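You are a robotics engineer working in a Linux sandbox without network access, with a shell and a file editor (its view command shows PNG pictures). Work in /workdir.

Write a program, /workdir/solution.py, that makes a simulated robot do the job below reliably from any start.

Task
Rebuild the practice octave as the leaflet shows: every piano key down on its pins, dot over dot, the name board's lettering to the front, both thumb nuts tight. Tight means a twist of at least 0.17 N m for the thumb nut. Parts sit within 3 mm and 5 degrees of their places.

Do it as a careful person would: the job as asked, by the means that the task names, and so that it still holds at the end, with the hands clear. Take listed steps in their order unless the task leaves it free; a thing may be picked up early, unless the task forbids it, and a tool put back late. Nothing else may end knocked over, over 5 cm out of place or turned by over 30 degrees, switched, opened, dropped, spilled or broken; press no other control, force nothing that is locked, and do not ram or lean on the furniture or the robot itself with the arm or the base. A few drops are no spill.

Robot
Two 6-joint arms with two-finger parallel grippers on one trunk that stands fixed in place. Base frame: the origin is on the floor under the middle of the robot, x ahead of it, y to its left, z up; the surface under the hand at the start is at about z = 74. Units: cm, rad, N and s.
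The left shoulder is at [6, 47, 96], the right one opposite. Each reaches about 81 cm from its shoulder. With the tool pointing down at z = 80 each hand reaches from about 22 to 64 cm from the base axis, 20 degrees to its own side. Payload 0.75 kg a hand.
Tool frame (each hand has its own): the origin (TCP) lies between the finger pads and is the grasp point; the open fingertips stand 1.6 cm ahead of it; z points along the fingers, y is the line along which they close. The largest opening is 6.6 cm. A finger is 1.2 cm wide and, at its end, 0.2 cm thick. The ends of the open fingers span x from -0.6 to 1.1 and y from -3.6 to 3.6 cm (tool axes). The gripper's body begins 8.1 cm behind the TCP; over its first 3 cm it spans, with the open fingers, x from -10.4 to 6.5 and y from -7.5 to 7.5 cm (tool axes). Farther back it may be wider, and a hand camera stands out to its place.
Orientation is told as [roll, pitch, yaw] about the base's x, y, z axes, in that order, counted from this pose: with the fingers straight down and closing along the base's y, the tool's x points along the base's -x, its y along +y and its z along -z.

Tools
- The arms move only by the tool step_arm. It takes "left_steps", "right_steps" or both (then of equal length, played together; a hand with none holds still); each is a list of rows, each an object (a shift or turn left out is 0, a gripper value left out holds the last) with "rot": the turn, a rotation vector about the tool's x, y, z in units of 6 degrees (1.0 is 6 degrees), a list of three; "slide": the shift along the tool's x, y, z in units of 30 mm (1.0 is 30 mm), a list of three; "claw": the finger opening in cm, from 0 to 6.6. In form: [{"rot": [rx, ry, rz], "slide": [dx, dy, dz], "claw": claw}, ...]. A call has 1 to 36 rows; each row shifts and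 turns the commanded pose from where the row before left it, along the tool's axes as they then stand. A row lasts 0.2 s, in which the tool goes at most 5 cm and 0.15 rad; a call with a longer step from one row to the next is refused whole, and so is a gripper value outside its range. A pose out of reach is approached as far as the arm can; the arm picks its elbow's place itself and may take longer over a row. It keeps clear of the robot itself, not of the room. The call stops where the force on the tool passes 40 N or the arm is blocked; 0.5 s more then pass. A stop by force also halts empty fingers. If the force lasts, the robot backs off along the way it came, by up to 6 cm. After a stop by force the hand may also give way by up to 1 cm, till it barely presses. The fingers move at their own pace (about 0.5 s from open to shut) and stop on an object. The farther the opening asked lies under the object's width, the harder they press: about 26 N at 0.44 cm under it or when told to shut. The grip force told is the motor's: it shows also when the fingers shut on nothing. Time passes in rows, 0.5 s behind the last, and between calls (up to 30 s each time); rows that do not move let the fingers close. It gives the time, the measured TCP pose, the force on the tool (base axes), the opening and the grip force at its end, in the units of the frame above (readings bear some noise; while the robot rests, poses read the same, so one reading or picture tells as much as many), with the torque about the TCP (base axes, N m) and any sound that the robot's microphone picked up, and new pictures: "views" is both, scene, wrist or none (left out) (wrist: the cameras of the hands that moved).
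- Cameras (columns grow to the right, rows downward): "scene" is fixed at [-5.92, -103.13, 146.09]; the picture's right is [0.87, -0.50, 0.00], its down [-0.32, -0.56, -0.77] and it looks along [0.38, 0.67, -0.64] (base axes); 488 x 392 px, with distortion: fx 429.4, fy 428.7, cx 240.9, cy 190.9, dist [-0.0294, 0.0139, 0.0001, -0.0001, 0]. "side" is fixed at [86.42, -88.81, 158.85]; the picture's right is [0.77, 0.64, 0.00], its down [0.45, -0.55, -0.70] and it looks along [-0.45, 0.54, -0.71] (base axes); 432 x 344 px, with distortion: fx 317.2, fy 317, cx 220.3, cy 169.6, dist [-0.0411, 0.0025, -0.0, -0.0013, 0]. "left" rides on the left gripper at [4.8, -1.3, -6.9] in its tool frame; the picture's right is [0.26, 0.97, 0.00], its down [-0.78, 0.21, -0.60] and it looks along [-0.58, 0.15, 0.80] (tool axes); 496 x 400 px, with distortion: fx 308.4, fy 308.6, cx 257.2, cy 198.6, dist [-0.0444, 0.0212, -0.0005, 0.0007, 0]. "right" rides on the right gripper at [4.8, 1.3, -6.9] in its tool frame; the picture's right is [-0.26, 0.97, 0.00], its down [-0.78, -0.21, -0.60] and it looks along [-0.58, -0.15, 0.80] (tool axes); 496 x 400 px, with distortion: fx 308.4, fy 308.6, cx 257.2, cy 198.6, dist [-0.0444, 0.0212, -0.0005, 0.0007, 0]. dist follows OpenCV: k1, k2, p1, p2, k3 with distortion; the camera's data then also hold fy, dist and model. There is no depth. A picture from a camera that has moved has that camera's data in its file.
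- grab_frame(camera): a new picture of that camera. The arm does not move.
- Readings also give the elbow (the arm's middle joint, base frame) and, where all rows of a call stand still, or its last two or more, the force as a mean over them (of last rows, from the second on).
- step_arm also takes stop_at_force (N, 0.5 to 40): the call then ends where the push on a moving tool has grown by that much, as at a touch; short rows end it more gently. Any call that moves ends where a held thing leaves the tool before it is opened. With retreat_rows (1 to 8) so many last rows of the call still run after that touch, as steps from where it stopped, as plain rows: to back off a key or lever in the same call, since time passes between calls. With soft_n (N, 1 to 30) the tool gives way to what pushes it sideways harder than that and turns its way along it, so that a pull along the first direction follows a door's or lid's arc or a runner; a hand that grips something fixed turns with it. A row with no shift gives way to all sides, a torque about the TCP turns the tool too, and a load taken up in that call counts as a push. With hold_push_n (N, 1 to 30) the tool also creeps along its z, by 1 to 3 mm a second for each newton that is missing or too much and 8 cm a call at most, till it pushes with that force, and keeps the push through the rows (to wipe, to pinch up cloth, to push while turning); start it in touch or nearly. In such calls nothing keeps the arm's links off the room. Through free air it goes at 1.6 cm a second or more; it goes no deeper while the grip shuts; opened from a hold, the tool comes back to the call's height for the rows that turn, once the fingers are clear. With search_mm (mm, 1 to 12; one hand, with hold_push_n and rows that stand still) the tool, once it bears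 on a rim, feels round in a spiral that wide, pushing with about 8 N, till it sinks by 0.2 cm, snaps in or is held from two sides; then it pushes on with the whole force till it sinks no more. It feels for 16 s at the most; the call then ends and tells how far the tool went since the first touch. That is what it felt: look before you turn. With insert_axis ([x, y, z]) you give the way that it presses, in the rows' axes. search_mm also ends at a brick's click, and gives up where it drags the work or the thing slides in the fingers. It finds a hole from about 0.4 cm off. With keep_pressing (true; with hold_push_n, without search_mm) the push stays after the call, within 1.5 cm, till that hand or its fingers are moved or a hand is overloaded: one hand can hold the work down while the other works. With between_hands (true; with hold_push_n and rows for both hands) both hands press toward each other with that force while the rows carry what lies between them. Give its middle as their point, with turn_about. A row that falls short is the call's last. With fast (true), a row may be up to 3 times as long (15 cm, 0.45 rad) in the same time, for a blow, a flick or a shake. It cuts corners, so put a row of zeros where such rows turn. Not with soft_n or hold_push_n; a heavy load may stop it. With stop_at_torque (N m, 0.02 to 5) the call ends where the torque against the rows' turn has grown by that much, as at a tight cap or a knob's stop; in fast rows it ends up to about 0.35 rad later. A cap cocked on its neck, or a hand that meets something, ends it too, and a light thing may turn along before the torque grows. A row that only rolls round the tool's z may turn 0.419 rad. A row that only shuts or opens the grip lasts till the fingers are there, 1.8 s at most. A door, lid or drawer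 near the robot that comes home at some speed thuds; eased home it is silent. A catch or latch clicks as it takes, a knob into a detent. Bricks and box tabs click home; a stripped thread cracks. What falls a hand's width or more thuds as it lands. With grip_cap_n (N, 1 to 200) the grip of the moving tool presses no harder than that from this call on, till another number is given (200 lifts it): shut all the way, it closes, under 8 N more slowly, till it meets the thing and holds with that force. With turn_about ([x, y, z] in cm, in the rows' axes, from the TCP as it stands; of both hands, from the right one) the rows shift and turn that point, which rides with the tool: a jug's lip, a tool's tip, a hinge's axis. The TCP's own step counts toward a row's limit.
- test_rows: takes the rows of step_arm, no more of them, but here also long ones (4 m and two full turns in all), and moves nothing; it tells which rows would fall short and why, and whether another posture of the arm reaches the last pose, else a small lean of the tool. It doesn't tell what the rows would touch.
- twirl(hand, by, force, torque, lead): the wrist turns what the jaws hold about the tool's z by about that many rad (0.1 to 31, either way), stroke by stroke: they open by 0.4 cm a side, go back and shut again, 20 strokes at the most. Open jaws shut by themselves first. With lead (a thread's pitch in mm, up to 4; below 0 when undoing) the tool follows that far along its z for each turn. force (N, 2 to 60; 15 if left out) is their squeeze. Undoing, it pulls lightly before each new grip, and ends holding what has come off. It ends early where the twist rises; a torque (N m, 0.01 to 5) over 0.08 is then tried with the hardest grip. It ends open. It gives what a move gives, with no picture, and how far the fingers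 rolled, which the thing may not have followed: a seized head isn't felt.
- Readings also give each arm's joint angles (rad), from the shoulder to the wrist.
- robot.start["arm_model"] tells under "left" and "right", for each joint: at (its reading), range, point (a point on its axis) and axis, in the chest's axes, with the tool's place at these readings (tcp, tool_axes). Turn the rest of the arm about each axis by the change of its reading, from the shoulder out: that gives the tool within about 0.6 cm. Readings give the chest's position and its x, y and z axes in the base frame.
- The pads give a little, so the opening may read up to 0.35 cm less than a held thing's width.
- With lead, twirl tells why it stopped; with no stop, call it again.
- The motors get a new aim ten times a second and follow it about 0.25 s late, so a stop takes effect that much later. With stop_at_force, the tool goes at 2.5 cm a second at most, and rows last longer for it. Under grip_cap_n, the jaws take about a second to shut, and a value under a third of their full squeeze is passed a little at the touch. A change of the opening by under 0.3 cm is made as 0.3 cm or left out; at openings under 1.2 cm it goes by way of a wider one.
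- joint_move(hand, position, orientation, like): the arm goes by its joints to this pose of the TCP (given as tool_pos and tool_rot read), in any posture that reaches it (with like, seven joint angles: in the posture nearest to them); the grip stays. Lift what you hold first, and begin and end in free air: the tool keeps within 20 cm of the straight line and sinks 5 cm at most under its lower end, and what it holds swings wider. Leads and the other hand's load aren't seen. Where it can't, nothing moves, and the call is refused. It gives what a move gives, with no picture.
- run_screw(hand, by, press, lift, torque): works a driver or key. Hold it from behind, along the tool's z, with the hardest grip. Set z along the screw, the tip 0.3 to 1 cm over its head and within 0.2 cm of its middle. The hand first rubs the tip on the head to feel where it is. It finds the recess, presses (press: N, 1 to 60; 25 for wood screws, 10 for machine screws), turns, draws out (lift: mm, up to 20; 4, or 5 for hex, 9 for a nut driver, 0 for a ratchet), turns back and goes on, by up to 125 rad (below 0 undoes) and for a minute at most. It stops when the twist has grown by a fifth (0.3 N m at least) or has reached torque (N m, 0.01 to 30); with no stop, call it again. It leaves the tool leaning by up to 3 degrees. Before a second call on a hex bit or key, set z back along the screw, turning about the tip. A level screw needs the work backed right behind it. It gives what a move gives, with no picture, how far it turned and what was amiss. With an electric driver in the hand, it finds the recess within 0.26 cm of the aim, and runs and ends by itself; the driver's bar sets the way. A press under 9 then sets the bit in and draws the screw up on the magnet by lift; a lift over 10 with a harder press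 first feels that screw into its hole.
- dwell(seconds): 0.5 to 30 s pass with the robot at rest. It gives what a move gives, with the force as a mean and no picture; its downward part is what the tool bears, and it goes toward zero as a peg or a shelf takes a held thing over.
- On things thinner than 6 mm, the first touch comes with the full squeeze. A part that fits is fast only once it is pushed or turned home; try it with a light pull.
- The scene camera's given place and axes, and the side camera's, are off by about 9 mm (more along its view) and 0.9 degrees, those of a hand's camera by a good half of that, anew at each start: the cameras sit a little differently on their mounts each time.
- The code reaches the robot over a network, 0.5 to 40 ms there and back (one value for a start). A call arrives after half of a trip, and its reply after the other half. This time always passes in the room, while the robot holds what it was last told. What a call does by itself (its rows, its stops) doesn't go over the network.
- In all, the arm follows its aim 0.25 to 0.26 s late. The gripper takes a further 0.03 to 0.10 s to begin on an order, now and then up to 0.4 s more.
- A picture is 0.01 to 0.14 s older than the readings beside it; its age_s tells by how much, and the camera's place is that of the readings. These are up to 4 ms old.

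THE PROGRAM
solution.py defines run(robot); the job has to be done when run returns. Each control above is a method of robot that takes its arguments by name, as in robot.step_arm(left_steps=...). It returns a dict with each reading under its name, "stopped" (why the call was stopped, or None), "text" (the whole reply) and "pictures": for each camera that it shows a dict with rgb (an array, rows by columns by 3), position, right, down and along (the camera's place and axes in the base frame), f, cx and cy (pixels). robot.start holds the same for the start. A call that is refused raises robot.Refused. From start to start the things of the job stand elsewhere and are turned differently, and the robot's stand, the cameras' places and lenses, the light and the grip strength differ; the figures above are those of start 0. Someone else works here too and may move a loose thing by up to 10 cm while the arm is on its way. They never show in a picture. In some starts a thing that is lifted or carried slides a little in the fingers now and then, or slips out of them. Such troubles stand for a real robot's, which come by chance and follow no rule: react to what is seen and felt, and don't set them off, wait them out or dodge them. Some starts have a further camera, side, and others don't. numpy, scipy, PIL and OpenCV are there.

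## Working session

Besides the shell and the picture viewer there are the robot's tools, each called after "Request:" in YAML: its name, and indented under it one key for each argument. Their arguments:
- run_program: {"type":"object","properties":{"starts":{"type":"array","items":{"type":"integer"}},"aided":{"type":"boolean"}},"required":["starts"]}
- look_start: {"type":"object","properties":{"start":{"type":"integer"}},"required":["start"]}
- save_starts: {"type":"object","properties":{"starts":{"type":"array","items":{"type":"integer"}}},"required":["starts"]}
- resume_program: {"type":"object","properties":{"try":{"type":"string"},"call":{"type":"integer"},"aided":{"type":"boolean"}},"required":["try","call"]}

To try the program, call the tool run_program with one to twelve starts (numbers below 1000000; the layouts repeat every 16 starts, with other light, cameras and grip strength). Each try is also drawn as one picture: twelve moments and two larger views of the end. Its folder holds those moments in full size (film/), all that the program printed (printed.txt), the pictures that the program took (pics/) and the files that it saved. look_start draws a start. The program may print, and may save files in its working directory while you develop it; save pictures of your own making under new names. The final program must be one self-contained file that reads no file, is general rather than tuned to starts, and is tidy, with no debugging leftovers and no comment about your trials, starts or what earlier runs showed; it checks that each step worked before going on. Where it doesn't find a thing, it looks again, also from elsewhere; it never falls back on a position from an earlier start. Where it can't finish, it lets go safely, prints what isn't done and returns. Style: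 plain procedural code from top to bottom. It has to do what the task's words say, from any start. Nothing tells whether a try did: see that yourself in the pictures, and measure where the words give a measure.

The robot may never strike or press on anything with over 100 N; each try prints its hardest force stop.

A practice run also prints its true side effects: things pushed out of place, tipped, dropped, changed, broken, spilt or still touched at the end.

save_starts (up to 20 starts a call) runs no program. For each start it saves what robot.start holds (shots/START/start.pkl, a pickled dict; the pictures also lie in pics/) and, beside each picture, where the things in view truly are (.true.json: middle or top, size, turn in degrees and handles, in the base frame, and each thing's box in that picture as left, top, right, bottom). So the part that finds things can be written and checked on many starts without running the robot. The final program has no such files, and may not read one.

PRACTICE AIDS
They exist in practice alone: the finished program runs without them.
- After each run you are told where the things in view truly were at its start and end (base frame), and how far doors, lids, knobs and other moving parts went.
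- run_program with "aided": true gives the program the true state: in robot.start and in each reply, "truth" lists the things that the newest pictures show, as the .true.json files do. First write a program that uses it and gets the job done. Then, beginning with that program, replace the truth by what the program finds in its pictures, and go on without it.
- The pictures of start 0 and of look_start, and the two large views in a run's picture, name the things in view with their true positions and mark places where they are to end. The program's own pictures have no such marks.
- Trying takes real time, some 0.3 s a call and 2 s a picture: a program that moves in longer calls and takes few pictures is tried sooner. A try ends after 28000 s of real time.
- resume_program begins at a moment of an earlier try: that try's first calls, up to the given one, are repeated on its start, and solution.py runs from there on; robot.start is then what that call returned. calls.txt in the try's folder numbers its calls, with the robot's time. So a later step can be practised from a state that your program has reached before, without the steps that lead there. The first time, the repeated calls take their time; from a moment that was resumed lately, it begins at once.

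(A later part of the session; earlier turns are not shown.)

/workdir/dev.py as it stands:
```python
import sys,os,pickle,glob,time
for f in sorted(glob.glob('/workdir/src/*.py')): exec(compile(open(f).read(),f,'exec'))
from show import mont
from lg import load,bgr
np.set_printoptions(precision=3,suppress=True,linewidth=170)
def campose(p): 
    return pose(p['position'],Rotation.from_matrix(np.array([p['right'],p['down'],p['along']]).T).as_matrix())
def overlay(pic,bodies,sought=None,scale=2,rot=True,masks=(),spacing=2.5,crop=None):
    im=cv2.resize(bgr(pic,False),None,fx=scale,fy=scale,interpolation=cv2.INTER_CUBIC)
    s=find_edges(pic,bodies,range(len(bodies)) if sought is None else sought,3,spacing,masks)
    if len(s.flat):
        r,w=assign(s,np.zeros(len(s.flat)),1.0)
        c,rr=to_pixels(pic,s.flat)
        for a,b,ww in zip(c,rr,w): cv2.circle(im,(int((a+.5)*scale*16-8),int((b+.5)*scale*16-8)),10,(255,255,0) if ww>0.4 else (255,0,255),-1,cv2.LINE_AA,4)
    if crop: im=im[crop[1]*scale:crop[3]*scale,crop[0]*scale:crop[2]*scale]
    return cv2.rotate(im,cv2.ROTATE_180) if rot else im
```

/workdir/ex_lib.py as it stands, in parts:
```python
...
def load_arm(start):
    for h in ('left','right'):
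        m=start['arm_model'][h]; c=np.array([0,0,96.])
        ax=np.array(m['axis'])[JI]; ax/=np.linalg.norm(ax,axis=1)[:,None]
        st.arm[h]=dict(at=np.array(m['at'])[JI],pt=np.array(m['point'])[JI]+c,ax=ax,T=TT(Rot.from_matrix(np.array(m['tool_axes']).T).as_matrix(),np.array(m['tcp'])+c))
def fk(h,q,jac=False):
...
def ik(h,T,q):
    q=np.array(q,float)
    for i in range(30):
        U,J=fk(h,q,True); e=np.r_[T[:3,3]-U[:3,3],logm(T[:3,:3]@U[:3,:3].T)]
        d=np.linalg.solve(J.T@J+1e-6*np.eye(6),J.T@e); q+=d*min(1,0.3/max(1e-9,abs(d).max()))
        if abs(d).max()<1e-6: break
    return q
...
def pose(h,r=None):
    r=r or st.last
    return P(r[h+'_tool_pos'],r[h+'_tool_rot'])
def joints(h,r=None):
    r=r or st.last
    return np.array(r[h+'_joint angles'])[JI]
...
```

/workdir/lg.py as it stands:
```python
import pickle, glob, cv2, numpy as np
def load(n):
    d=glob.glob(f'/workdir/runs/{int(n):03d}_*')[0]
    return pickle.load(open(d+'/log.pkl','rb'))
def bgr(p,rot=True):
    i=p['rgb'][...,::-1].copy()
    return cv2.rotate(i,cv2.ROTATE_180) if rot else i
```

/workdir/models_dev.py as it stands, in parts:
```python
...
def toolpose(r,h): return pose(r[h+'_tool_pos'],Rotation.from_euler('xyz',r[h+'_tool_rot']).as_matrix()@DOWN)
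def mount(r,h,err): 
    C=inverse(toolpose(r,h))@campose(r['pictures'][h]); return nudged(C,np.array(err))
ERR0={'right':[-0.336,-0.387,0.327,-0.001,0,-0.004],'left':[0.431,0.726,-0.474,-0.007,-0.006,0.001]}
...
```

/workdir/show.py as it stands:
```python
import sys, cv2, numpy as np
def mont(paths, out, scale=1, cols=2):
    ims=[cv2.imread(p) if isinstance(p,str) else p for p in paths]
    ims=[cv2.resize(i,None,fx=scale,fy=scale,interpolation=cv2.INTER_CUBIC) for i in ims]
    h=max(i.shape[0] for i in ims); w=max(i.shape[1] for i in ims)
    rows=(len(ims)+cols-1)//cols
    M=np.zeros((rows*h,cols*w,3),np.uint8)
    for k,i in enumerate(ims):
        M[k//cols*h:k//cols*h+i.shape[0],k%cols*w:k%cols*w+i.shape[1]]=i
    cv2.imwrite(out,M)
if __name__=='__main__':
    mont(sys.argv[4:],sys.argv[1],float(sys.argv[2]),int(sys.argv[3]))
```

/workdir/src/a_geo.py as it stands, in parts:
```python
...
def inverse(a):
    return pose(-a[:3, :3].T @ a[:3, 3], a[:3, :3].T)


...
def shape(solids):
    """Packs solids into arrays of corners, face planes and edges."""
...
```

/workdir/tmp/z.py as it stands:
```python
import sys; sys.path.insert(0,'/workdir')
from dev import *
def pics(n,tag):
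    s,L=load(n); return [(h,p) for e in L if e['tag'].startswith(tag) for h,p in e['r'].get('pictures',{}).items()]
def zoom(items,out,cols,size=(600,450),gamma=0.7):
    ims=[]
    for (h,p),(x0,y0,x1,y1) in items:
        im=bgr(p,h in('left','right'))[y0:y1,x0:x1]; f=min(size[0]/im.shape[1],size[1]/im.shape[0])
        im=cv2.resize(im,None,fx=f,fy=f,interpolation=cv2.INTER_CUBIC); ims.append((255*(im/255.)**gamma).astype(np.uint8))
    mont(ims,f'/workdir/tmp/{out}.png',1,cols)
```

View /workdir/tmp/a.png

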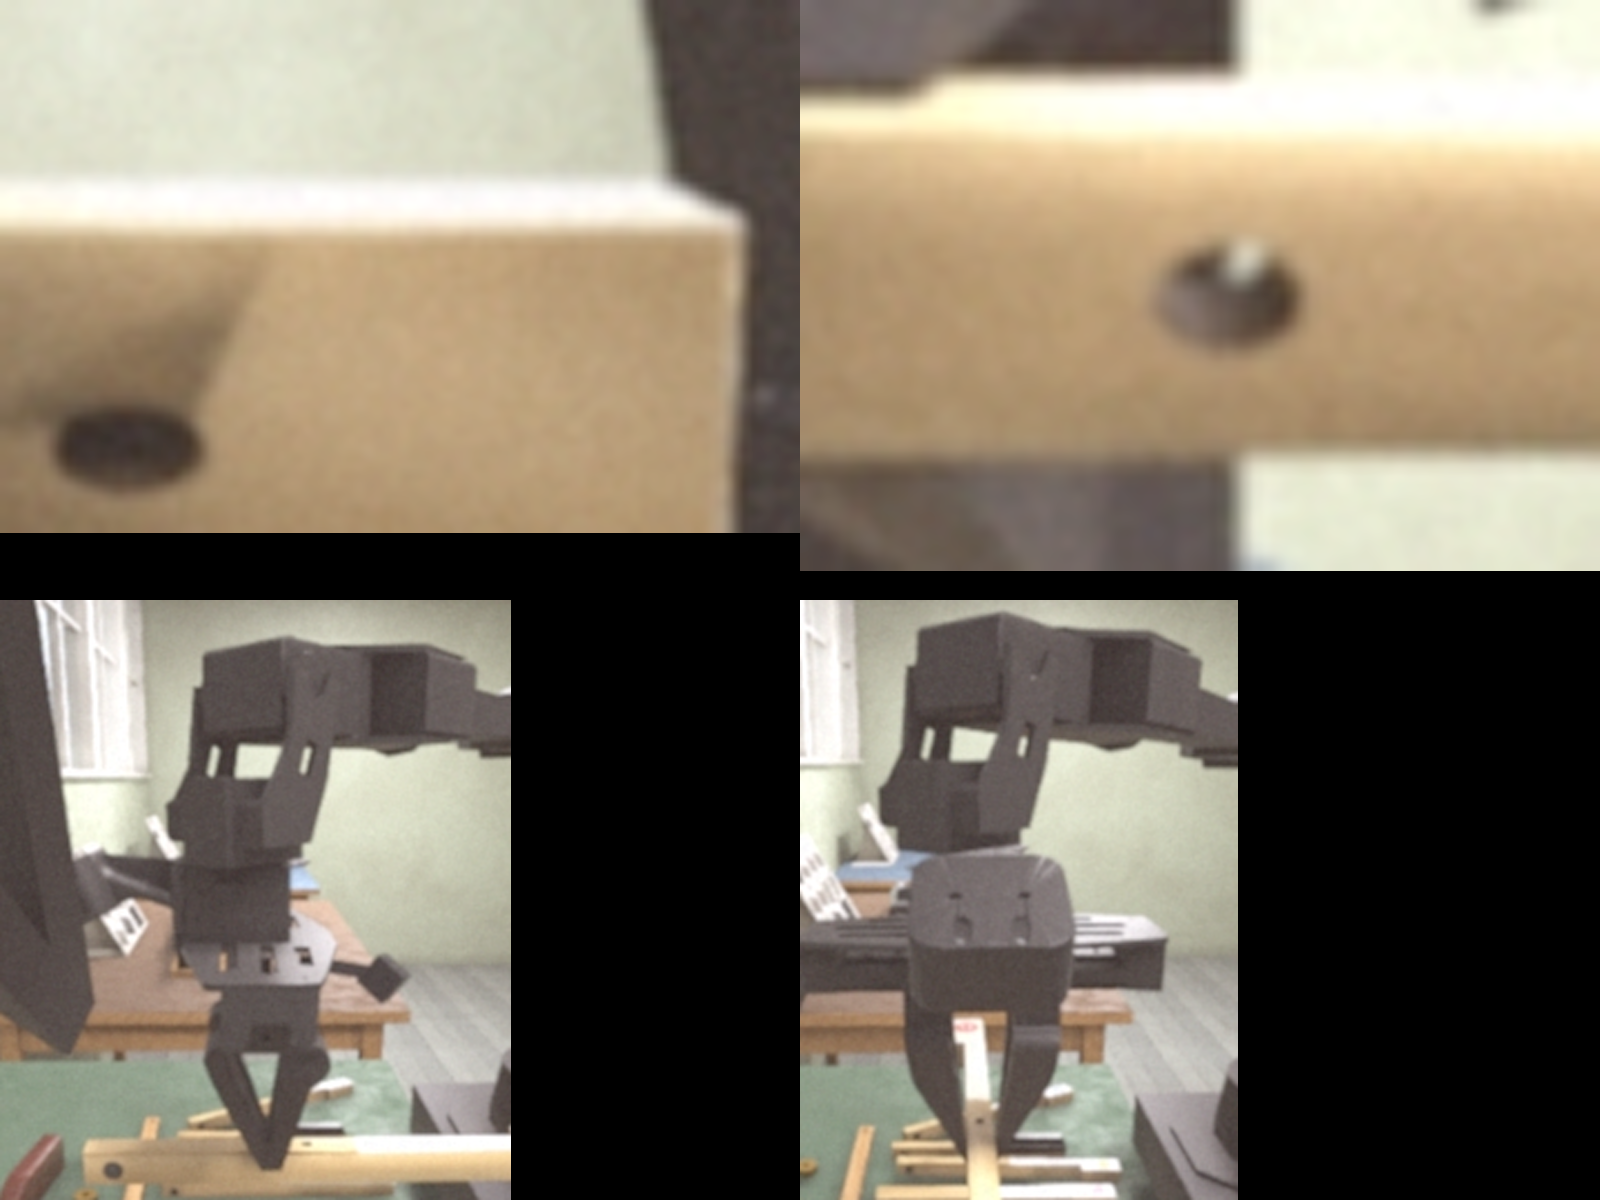

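```bash
cd /workdir && cat > sysid2.py <<'EOF'
from dev import *
import ex_lib as xl
for n in (5,):
    s,L=load(n); xl.load_arm(s)
    print(s['right_tool_rot'],s['left_tool_rot'])
    prev={h:xl.joints(h,s) for h in('left','right')}
    for e in L:
        for h in ('right','left'):
            if h+'_steps' in e['args']:
                r=e['r']; T=xl.pose(h,r); qj=xl.joints(h,r); q=xl.ik(h,T,qj); qc=xl.ik(h,e['cmd'][h],q)
                print(h[0],q.round(2),((q-qj)*1000).round(0),((q-qc)*1000).round(0),np.sign(q-prev[h]).astype(int),(gap(e['cmd'][h],T)*[1,1,1,1000,1000,1000]).round(1)); prev[h]=q
EOF
python sysid2.py | cut -c1-200
```

```text
[-0.009, 0.009, 0.002] [0.009, 0.009, -0.002]
l [ 0.08 -0.36  2.15  0.01  1.36  0.07] [-0.  1. -1.  0. -1.  0.] [-7. 10.  2. 12. -3. -9.] [-1 -1  1  1 -1 -1] [  0.1  -0.1  -0.3 -11.   10.    0.1]
r [-0.35 -0.35  2.15 -0.03  1.49 -0.34] [ 0.  1.  0. -0. -0.  1.] [-12.   9.   2.  16.  -6. -15.] [-1 -1  1 -1 -1 -1] [ 0.1  0.  -0.3 18.8 -1.  -0.8]
r [-0.19 -0.45  2.65  0.02  0.95 -0.21] [ 0.  3. -1. -0.  1.  1.] [-10.  13.  -5.  16.  -1. -21.] [ 1 -1  1  1 -1  1] [ 0.1  0.1 -0.1 14.   4.   2. ]
r [-0.12 -0.12  2.36  0.02  0.91 -0.13] [-2.  1. -1.  1.  3. -2.] [ -7.  -6.  12.  17.  -0. -19.] [ 1  1 -1  1 -1  1] [-0.4  0.1 -0.1 14.   4.   2. ]
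r [-0.09  0.17  1.99  0.02  0.98 -0.1 ] [-1. -1. -0.  1. -0.  0.] [ -5.  -7.  11.  17.  -4. -14.] [ 1  1 -1 -1  1  1] [-0.2  0.1 -0.  14.  -2.   0. ]
r [-0.68 -0.27  2.52  0.02  0.9  -0.69] [ 2.  1. -2.  0. -1.  1.] [ 3. 25. -6. 24. -4. -9.] [-1 -1  1  1 -1 -1] [ 0.4  0.3 -0.4 24.  -0.  -2. ]
r [-0.47 -0.03  2.26  0.02  0.91 -0.48] [ 1.  1. -0. -1.  1.  2.] [ -4.  -0.  11.  20.  -7. -16.] [ 1  1 -1 -1  1  1] [-0.2  0.3 -0.3 16.  -4.   0. ]
r [-0.35  0.23  1.9   0.02  1.01 -0.36] [ 1.  0. -1.  1.  1. -0.] [ -3.  -1.  15.  20.  -7. -14.] [ 1  1 -1 -1  1  1] [-0.3  0.3 -0.3 18.   0.   0. ]
r [ 0.32 -0.32  2.59  0.01  0.87  0.31] [ 0. -0. -1.  0. -1.  1.] [ -4.   9.  -6.  10.  -2. -10.] [ 1 -1  1 -1 -1  1] [ 0.2  0.1 -0.   7.   3.  -0. ]
r [ 0.21 -0.03  2.28  0.01  0.88  0.2 ] [ 1. -1. -0.  1. -0. -0.] [ -1. -12.   9.  13.  -3.  -8.] [-1  1 -1  1  1 -1] [-0.2  0.1  0.1 11.  -4.  -1. ]
r [-0.85  0.02  2.22  0.03  0.92 -1.37] [ 1.  2. -2.  1. -2. -0.] [  1.   2.  20.  28. -10. -13.] [-1  1 -1  1  1 -1] [-0.   0.7 -0.5 23.1 -9.  -2.8]
r [-0.57  0.16  2.02  0.03  0.97 -1.08] [-2.  0. -1.  2.  1. -3.] [ -5.  -1.  17.  26.  -9. -20.] [ 1  1 -1 -1  1  1] [-0.2  0.5 -0.4 21.7 -6.4  0.1]
r [-0.81  0.27  1.79  0.02  1.1  -2.71] [-1.  0. -2.  1.  1. -1.] [-4.  6. 14. 22. -4. -9.] [-1  1 -1 -1  1 -1] [-0.1  0.5 -0.6 25.3 -3.  -5.1]
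r [-1.03  0.35  1.93  0.02  0.87 -2.94] [ 1. -1.  1.  0. -1.  0.] [  0.   9.  -2.  24.   3. -10.] [-1  1  1  1 -1 -1] [  0.3   0.3  -0.3  18.4 -10.7  -5.1]
r [-0.71  0.43  1.8   0.03  0.92 -2.63] [ 1. -0. -0.  2.  1. -1.] [ -8.   3.  13.  27.  -8. -25.] [ 1  1 -1  1  1  1] [-0.2  0.3 -0.4 21.6 -7.4  0.9]
r [-0.29 -0.15  2.07  0.02  1.24 -1.9 ] [ 1.  1.  0.  1. -0.  1.] [-11.  20.  -1.  17.  -2. -18.] [ 1 -1  1 -1  1  1] [ 0.1 -0.  -0.5 20.7 11.6  1.1]
r [-0.05 -0.19  2.1   0.02  1.24  1.44] [ 1.  0.  0.  1.  1. -0.] [-12.  17.  -3.  17.  -3. -23.] [ 1 -1  1  1 -1  1] [ 0.2 -0.  -0.4 16.3 10.2  5.1]
r [ 0.5  -0.24  2.46  0.01  0.91  1.99] [-0.  2. -1.  0.  1. -1.] [ -6. -20.  -3.   8.   4. -12.] [ 1 -1  1 -1 -1  1] [  0.2   0.1   0.5  15.  -14.    0.9]
r [0.31 0.15 2.   0.01 0.98 1.8 ] [-0. -1. -0.  0.  1. -1.] [ -2. -13.  10.  11.  -5.  -7.] [-1  1 -1  1  1 -1] [-0.2  0.1  0.2 11.3 -4.2 -1. ]
r [-0.03  0.23  1.58  0.02  1.33 -0.03] [-1.  1. -2.  1.  1. -1.] [ -5. -10.  15.  17.  -9.  -4.] [-1  1 -1  1  1 -1] [-0.2  0.1 -0.  16.  -4.  -5. ]
r [0.24 0.42 1.59 0.01 1.13 0.24] [ 1.  0.  0.  1. -1.  0.] [ -7. -15.  19.  13.  -4.  -8.] [ 1  1  1 -1 -1  1] [-0.4 -0.2  0.2 11.   3.  -5. ]
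r [-0.06  0.58  1.33  0.02  1.23 -0.07] [-1. -0.  1.  1.  0. -1.] [ -4. -10.  21.  17. -14.  -5.] [-1  1 -1  1  1 -1] [-0.3  0.1 -0.1 16.  -3.  -5. ]
r [0.06 0.58 1.47 0.01 1.09 0.06] [ 1.  0. -1. -0.  1.  2.] [-4.  1. -0. 13. -2. -6.] [ 1  1  1 -1 -1  1] [ 0.   0.1 -0.  12.  -0.  -4. ]
r [ 0.1   0.57  1.42  0.01  1.2  -1.4 ] [0. 1. 0. 1. 0. 2.] [-5. 35.  7. 12. -2.  0.] [ 1 -1 -1 -1  1 -1] [-0.5 -0.1 -1.9  7.2 41.6 -9.9]
r [-0.2   0.79  0.95  0.01  1.41 -1.7 ] [ 0. -1. -0.  0. -1.  1.] [-1. -1. 11. 15. -1. -1.] [-1  1 -1  1  1 -1] [-0.2  0.3 -0.3 16.5  5.8 -2.9]
r [0.36 0.71 1.09 0.01 1.34 1.85] [-1. -1. -1.  0. -1. -1.] [ -4. -11.  16.   9. -10.  -9.] [ 1 -1  1 -1 -1  1] [-0.1 -0.1  0.1 10.1 -1.3  3. ]
r [0.05 0.74 1.05 0.02 1.36 1.55] [ 0. -0.  1. -1.  0. -1.] [-1. -6. 16. 14. -9. -3.] [-1  1 -1  1  1 -1] [-0.2  0.2 -0.1 14.   1.  -1. ]
r [-0.23  0.56  1.5   0.02  1.12 -0.24] [ 0.  1.  1. -0.  0.  1.] [ 1. 33.  6. 17. -3. -5.] [-1 -1  1  1 -1 -1] [-0.4  0.4 -1.7 23.  31.  -2.4]
r [0.62 0.44 1.49 0.   1.21 0.61] [-0. -1.  0.  2.  0. -1.] [ -2. -14.  16.   4.  -7.  -4.] [ 1 -1 -1 -1  1  1] [-0.2 -0.2  0.2  6.  -2.   0. ]
r [ 0.03  0.49  1.71  0.01  0.95 -0.28] [0. 1. 1. 1. 1. 1.] [ 6. -9. 14. 11. -1.  1.] [-1  1  1  1 -1 -1] [-0.4  0.4  0.   9.   4.9 -2. ]
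r [-0.13 -0.35  2.15  0.02  1.35 -0.14] [-0. -1. -0. -0. -1. -1.] [ -9.  11.   6.  16. -12. -14.] [-1 -1  1  1  1  1] [ 0.1  0.1 -0.4 16.   2.   2. ]
l [0.99 0.2  1.51 0.12 1.5  0.97] [-0.  1. -1.  0.  1. -1.] [ -2. -14.   9.  -7.  -7.  -8.] [ 1  1 -1  1  1  1] [  0.1   0.2   0.3  -7.  -12.   -6. ]
l [1.06 0.11 2.09 0.   0.96 1.06] [ 0.  1.  1. -1. -1.  0.] [-3. 15. -9.  0.  7. -2.] [ 1 -1  1 -1 -1  1] [ 0.1  0.  -0.3 12.   7.   2. ]
l [0.84 0.24 1.87 0.   1.02 0.84] [-0. -0.  1. -0. -1.  0.] [ -2. -18.  13.   1.  -9.  -2.] [-1  1 -1  1  1 -1] [ -0.1   0.1   0.4 -11.   -9.   -0. ]
l [0.68 0.45 1.53 0.01 1.15 0.68] [ 0.  2. -1.  2.  0.  1.] [ -1. -15.   8.   6.  -4.  -1.] [-1  1 -1  1  1 -1] [ -0.1  -0.    0.5 -11.   -5.    2. ]
l [ 1.18  0.37  1.71 -0.    1.08  1.18] [ 1.  1. -0. -2. -1.  0.] [-3. 24. -6. -6. -0.  0.] [ 1 -1  1 -1 -1  1] [ 0.2  0.1 -0.8 18.   2.  -0. ]
l [ 0.98  0.48  1.49 -0.    1.16  0.98] [ 0.  1. -3. -1.  3.  0.] [  2. -11.   6.  -3.  -7.   3.] [-1  1 -1  1  1 -1] [ 0.  -0.   0.3 -8.  -9.  -0. ]
l [0.83 0.69 1.12 0.   1.33 0.83] [-1. -1.  1.  1. -0. -0.] [  3. -12.  10.   2.  -7.   4.] [-1  1 -1  1  1 -1] [-0.2 -0.1  0.4 -9.  -5.   2. ]
l [ 1.29  0.64  1.26 -0.01  1.26  1.29] [-1.  1. -2.  0.  1. -2.] [-1. 13. 10. -8. -8. -1.] [ 1 -1  1 -1 -1  1] [ 0.1  0.3 -0.9 16.  -3.  -2. ]
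l [ 1.12  0.75  1.   -0.01  1.38  1.12] [ 1. -0. -0.  1. -0.  1.] [  2. -12.   8.  -7.  -7.   6.] [-1  1 -1  1  1 -1] [  0.   -0.    0.4  -7.  -11.    2. ]
l [ 0.98  0.93  0.66 -0.    1.54  0.99] [ 1.  3. -4.  1.  3. -0.] [ 2. -5. -1. -3. -2.  4.] [-1  1 -1  1  1 -1] [ 0.  -0.1  0.3 -5.  -7.   2. ]
l [ 0.95  0.48  1.23 -0.    1.45 -0.55] [-1.  0. -3.  1.  1. -2.] [  3.  33. -15.  -3.   1.   5.] [-1 -1  1 -1 -1 -1] [ 0.1 -0.3 -1.1 17.5  8.3  1.1]
l [ 0.71  0.02  2.39  0.    0.74 -0.8 ] [ 1.  0. -0.  1. -0. -1.] [ 3. 19. -9.  2. -2.  0.] [-1 -1  1  1 -1 -1] [ 0.1 -0.2 -0.3  4.5  7.3 -1. ]
l [ 0.49  0.25  2.02  0.01  0.86 -1.01] [ 0.  0. -1.  1.  1. -0.] [  6. -11.   4.   7.  -2.   1.] [-1  1 -1  1  1 -1] [-0.1 -0.3  0.3 -8.6 -5.6 -1. ]
l [ 1.08  0.61  1.25 -0.01  1.27 -0.42] [-0. -1.  3. -0. -2.  1.] [ -1. -11.   6.  -5.  -1.  -1.] [ 1  1 -1 -1  1  1] [ 0.1  0.1  0.4 -3.5 -7.3 -1. ]
l [ 0.9   0.77  0.97 -0.01  1.4  -0.6 ] [-0. -1.  2. -0. -1. -0.] [ 2. -8.  2. -5.  1.  4.] [-1  1 -1  1  1 -1] [-0.  -0.   0.4 -1.5 -7.1  1. ]
l [ 0.78  0.84  0.54 -0.    1.75  0.77] [ 0. -1.  2.  1. -1. -1.] [ 3. -8.  1. -2. -1. -5.] [-1  1 -1  1  1  1] [-0.1 -0.1  0.4 -4.  -7.  -7. ]
l [ 0.8   0.9   0.71 -0.    1.52  0.79] [ 0. -1.  1. -1. -0. -2.] [  2. -10. -11.  -2.   6.  -2.] [ 1  1  1  1 -1  1] [  0.1  -0.2   0.9  -9.  -11.   -4. ]
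l [ 0.96  0.92  0.72 -0.25  1.33  0.99] [ 1. -1.  1.  1. -1.  1.] [-0. -8.  4.  2.  2. -4.] [ 1  1  1 -1 -1  1] [-0.   0.   0.4 -1.9  0.  -2.6]
l [ 0.65  0.81  0.96  0.    1.4  -0.55] [-0.  2. -1.  1.  1.  1.] [ 2. 22.  5.  1. -2.  3.] [-1 -1  1  1  1 -1] [-0.3  0.1 -1.4 14.5 20.7  1.1]
l [ 0.6   0.84  0.97  0.01  1.33 -0.9 ] [-1. -1.  1.  1. -0. -1.] [ 3. -6. -5.  7.  5.  3.] [-1  1  1  1 -1 -1] [-0.1 -0.3  0.5 -8.9 -1.6  2. ]
l [ 0.64  1.13  0.26  0.    1.75 -0.86] [-1.  3. -6. -0.  2. -1.] [-17.  15.   0.   5. -19. -17.] [ 1  1 -1 -1  1  1] [-0.5  1.5 -1.2 -7.  -0.5 -1. ]
l [ 0.96  0.5   1.58 -0.54  0.86  1.28] [-1. -0. -1.  0. -1. -0.] [-11.  -1. 100. -27. -77.  37.] [ 1 -1  1 -1 -1  1] [-0.6  1.6 -2.8 13.3 12.9 -2.9]
```

```bash
cd /workdir && cat > tmp/plat.py <<'EOF'
exec(open('tmp/z.py').read())
import ex_lib as xl
from models_dev import *
OFF={'right':np.array([-.016,.009,-.006,.041,-.007,.025]),'left':np.array([-.033,0,-.001,.078,.013,.026])}
def cam_of(r,h):
    T=toolpose(r,h); q=xl.ik(h,T,xl.joints(h,r)); return xl.fk(h,q+OFF[h])@mount(r,h,ERR0[h])
s,L=load(6); xl.load_arm(s)
see=[e['r'] for e in L if e['tag']=='see']
s5,L5=load(5); R=[e['r'] for e in L5 if e['tag']=='R']; Lf=[e['r'] for e in L5 if e['tag']=='L']
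x1,z0,z1,yy=[float(a) for a in sys.argv[1:5]]
B=shape([box((-20,x1),(-yy,yy),(z0,z1),'black')])
ims=[]
for r,h in ((see[0],'left'),(see[1],'left'),(R[16],'right'),(R[11],'right'),(Lf[0],'left'),(Lf[13],'left')):
    p=dict(r['pictures'][h]); p['rgb']=(255*(p['rgb']/255.)**.55).astype(np.uint8)
    ims.append(overlay(p,[(B,inverse(cam_of(r,h)))],scale=1))
for c in ('scene','side'):
    p=dict(s['pictures'][c]); p['rgb']=(255*(p['rgb']/255.)**.55).astype(np.uint8); ims.append(overlay(p,[(B,inverse(campose(p)))],scale=1,rot=False))
mont(ims,'tmp/a.png',1.3,3)
EOF
python tmp/plat.py 18 78 83 58
```

```text
(no output)
```

View /workdir/tmp/a.png

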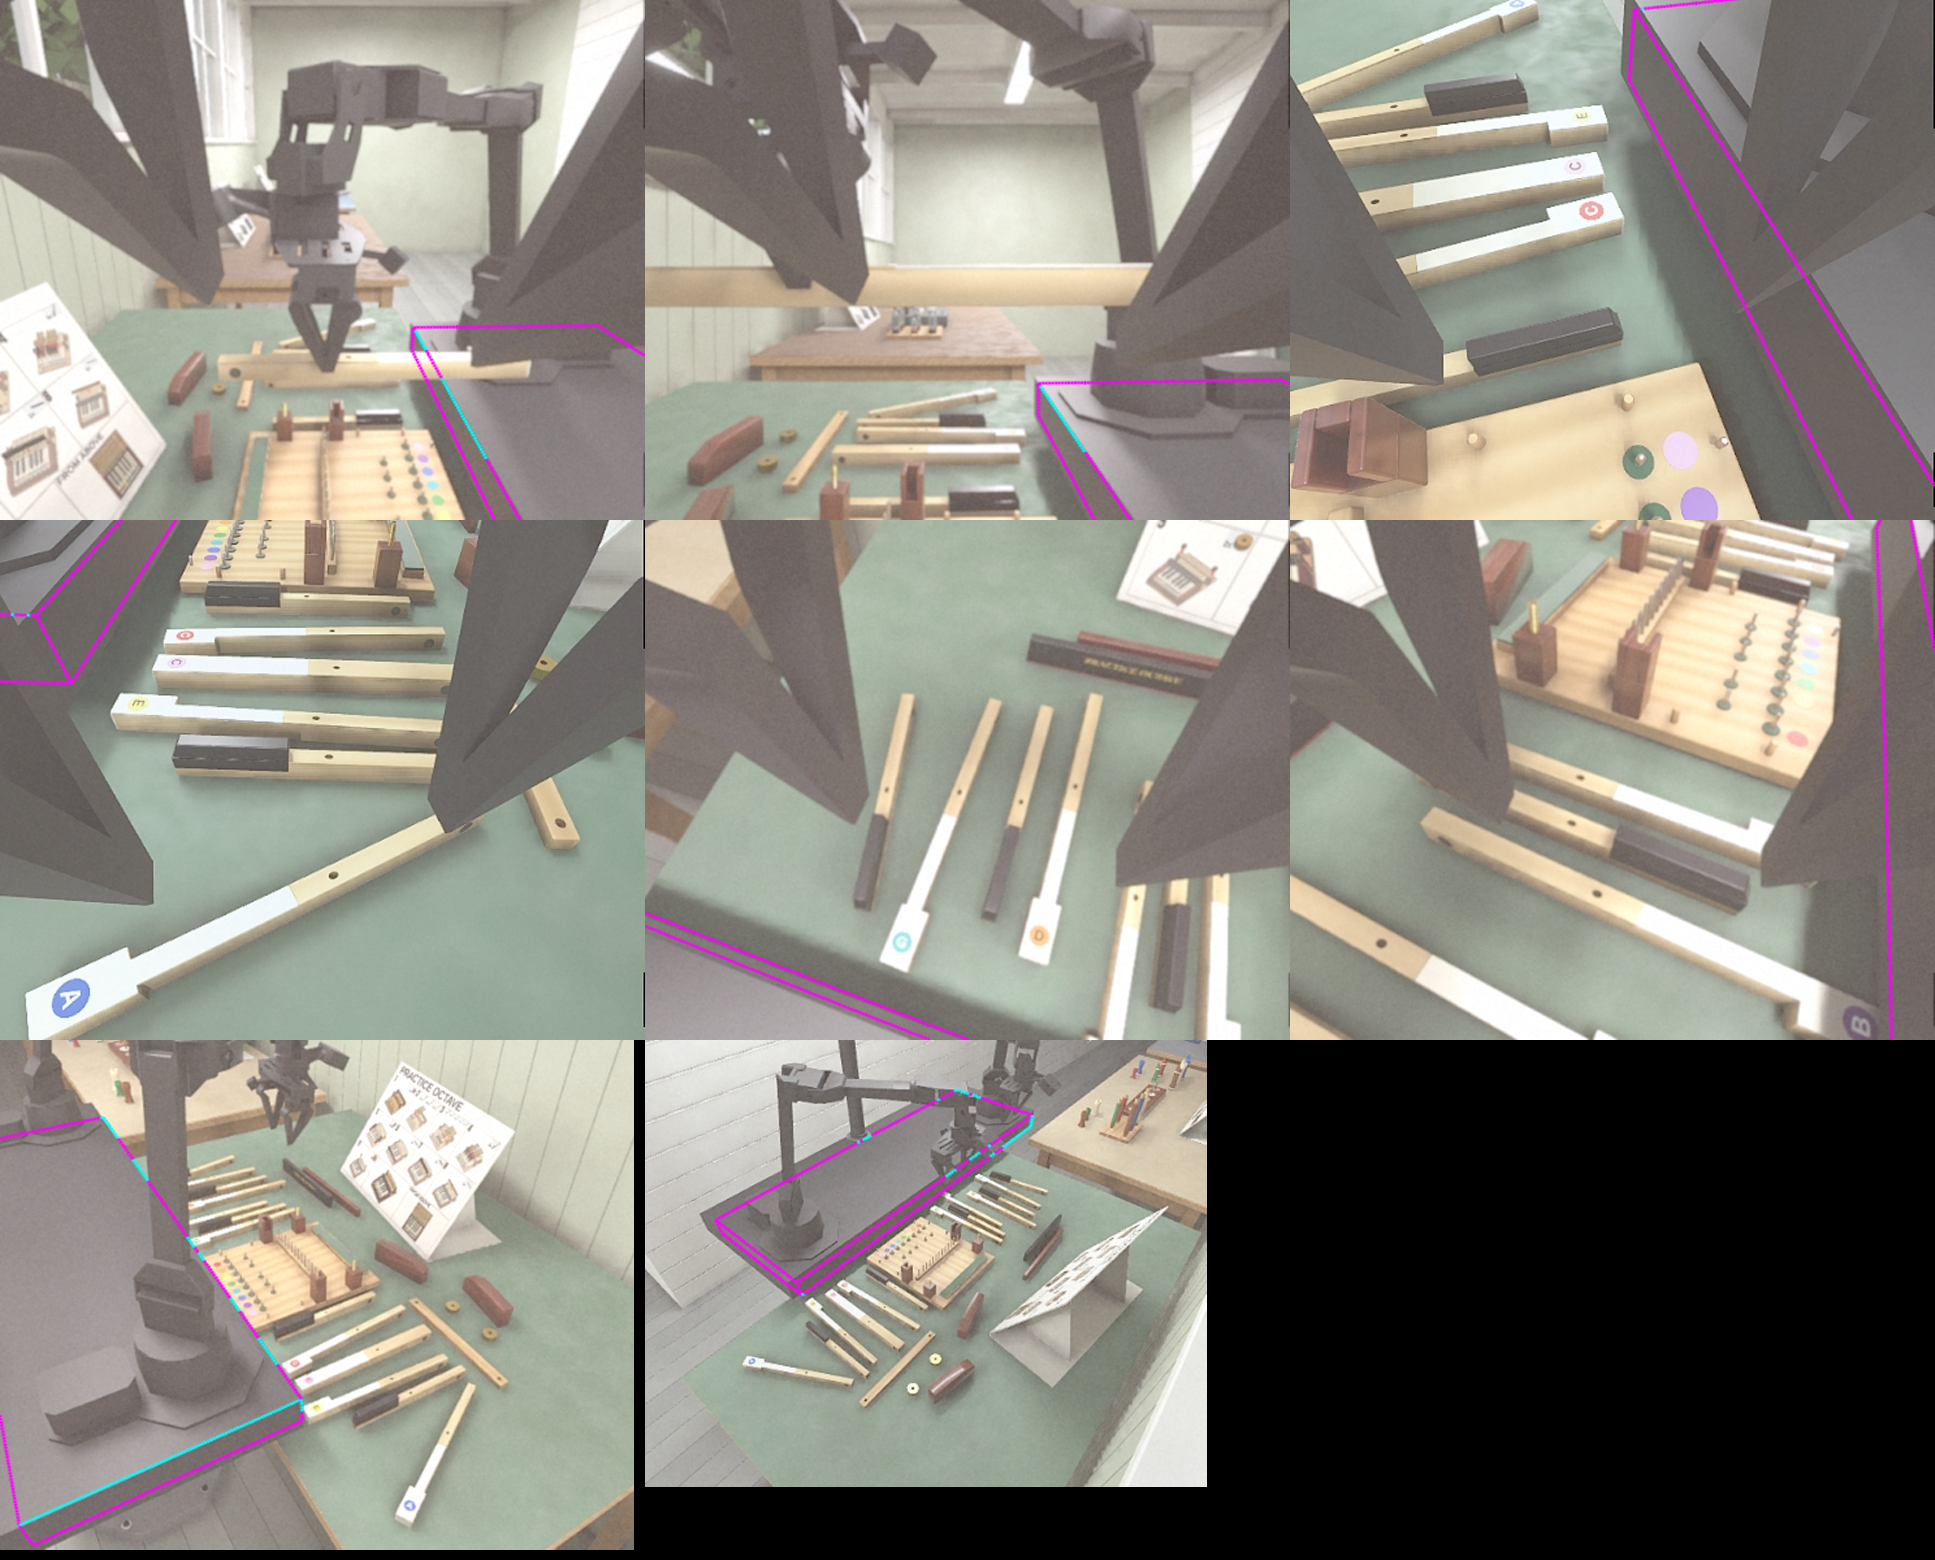

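```bash
cd /workdir
python - <<'EOF'
from dev import *
d=pickle.load(open('shots/0/start.pkl','rb'))
for h in('left','right'):
    for k,v in d['arm_model'][h].items(): print(h,k,v)
print([k for k in d if k not in('pictures','arm_model')])
for s in range(16):
    d=pickle.load(open(f'shots/{s}/start.pkl','rb')); print(s,d['left_tool_pos'],d['left_tool_rot'],d['right_tool_pos'],d['right_tool_rot'],d['chest position'],list(d['pictures']))
EOF
```

```text
left at [0.91351, 0.33283, 0.0, 1.16518, 0.00192, 1.65614, 0.91089]
left range [[-3.05433, 3.05433], [-1.81514, 1.22173], [0.0, 0.0], [0.03491, 3.10669], [-3.05433, 3.05433], [-1.8326, 2.19911], [-3.05433, 3.05433]]
left point [[6.0, 47.0, -4.81], [6.0, 47.0, 0.0], [6.0, 47.0, 0.0], [15.43, 34.79, 26.41], [27.61, 19.0, 27.86], [33.71, 11.1, 28.59], [33.61, 11.19, 18.12]]
left axis [[0.0, 0.0, -1.0], [0.7916, 0.611, 0.0], [0.0, 0.0, 0.0], [0.7916, 0.611, 0.0], [-0.6094, 0.7895, -0.0727], [0.7917, 0.6109, -0.0019], [0.0091, -0.0088, 0.9999]]
left slides [False, False, False, False, False, False, False]
left tcp [33.53, 11.28, 8.62]
left tool_axes [[-1.0, 0.0019, 0.0084], [0.002, 1.0, 0.0088], [-0.0083, 0.0088, -0.9999]]
right at [0.7278, 0.20682, 0.0, 1.43204, -0.00035, 1.51529, 0.72518]
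right range [[-3.05433, 3.05433], [-1.81514, 1.22173], [0.0, 0.0], [0.03491, 3.10669], [-3.05433, 3.05433], [-1.8326, 2.19911], [-3.05433, 3.05433]]
right point [[6.0, -47.0, -4.8], [6.0, -47.0, 0.0], [6.0, -47.0, 0.0], [14.95, -39.03, 28.14], [29.85, -25.75, 26.78], [37.3, -19.12, 26.1], [37.2, -19.21, 15.63]]
right axis [[0.0, 0.0, 1.0], [-0.6652, 0.7466, 0.0], [0.0, 0.0, 0.0], [-0.6652, 0.7466, 0.0], [0.7449, 0.6637, -0.0679], [-0.6652, 0.7466, -0.0003], [-0.0091, -0.0086, -0.9999]]
right slides [False, False, False, False, False, False, False]
right tcp [37.12, -19.29, 6.13]
right tool_axes [[-1.0, -0.0017, 0.0083], [-0.0018, 1.0, -0.0086], [-0.0083, -0.0086, -0.9999]]
['stopped', 'text', 'time_s', 'left_tool_pos', 'left_tool_rot', 'left_contact_force', 'left_moment', 'left_grip_width', 'left_grasp_force', 'left_joint angles', 'left_elbow', 'right_tool_pos', 'right_tool_rot', 'right_contact_force', 'right_moment', 'right_grip_width', 'right_grasp_force', 'right_joint angles', 'right_elbow', 'chest position', 'chest axes']
0 [33.52, 11.26, 104.62] [0.009, 0.009, -0.002] [37.12, -19.29, 102.13] [-0.009, 0.009, 0.002] [-0.01, 0.01, 96.01] ['scene', 'right', 'left', 'side']
1 [43.51, 30.14, 103.41] [0.007, 0.012, 0.0] [28.45, -5.39, 106.12] [-0.013, 0.009, 0.004] [0.02, -0.01, 95.99] ['scene', 'right', 'left', 'side']
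2 [45.71, 36.22, 102.7] [0.002, 0.012, 0.0] [27.94, -7.77, 107.5] [-0.009, 0.005, 0.002] [-0.0, -0.01, 95.98] ['scene', 'right', 'left', 'side']
3 [38.12, 29.61, 103.56] [0.005, 0.011, 0.0] [34.18, -9.22, 103.6] [-0.011, 0.008, 0.001] [0.0, 0.02, 96.0] ['scene', 'right', 'left', 'side']
4 [30.75, 38.27, 103.09] [0.002, 0.009, -0.002] [39.8, -59.6, 94.27] [0.012, 0.035, 0.0] [-0.01, 0.01, 96.0] ['scene', 'right', 'left', 'side']
5 [38.11, 25.67, 100.61] [0.007, 0.008, -0.002] [33.55, -11.28, 100.84] [-0.008, 0.007, 0.002] [-0.0, -0.0, 96.01] ['scene', 'right', 'left', 'side']
6 [35.87, 21.52, 99.84] [0.007, 0.007, 0.0] [33.45, -11.58, 103.27] [-0.011, 0.009, 0.002] [-0.01, -0.0, 96.0] ['scene', 'right', 'left', 'side']
7 [34.72, 23.38, 100.02] [0.007, 0.009, -0.002] [34.14, -9.15, 99.87] [-0.009, 0.009, 0.002] [-0.01, -0.01, 96.01] ['scene', 'right', 'left', 'side']
8 [35.25, 22.51, 101.92] [0.007, 0.007, 0.0] [28.47, -5.7, 107.19] [-0.01, 0.007, 0.002] [-0.01, 0.0, 96.01] ['scene', 'right', 'left', 'side']
9 [36.21, 20.89, 102.63] [0.007, 0.009, 0.0] [28.4, -6.02, 105.4] [-0.011, 0.007, 0.0] [-0.01, -0.0, 95.98] ['scene', 'right', 'left', 'side']
10 [44.15, 33.57, 104.17] [0.005, 0.012, -0.002] [34.71, -6.99, 101.41] [-0.011, 0.007, 0.002] [0.01, -0.0, 96.0] ['scene', 'right', 'left', 'side']
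11 [36.46, 20.58, 105.58] [0.007, 0.007, -0.002] [34.35, -8.55, 103.17] [-0.012, 0.009, 0.002] [0.0, -0.0, 96.0] ['scene', 'right', 'left', 'side']
12 [28.18, 36.73, 108.18] [0.005, 0.009, -0.002] [35.34, -0.85, 95.6] [-0.014, 0.007, 0.002] [0.0, 0.01, 96.0] ['scene', 'right', 'left', 'side']
13 [39.03, 35.69, 100.57] [0.004, 0.009, 0.0] [35.25, -2.46, 95.64] [-0.012, 0.009, 0.001] [-0.0, 0.01, 95.99] ['scene', 'right', 'left', 'side']
14 [35.0, 22.96, 108.15] [0.007, 0.005, -0.001] [28.66, -4.53, 107.98] [-0.012, 0.007, 0.0] [0.0, -0.02, 96.01] ['scene', 'right', 'left', 'side']
15 [36.01, 21.32, 104.47] [0.008, 0.009, -0.002] [34.83, -6.58, 102.68] [-0.013, 0.005, 0.0] [0.01, -0.0, 96.01] ['scene', 'right', 'left', 'side']
```

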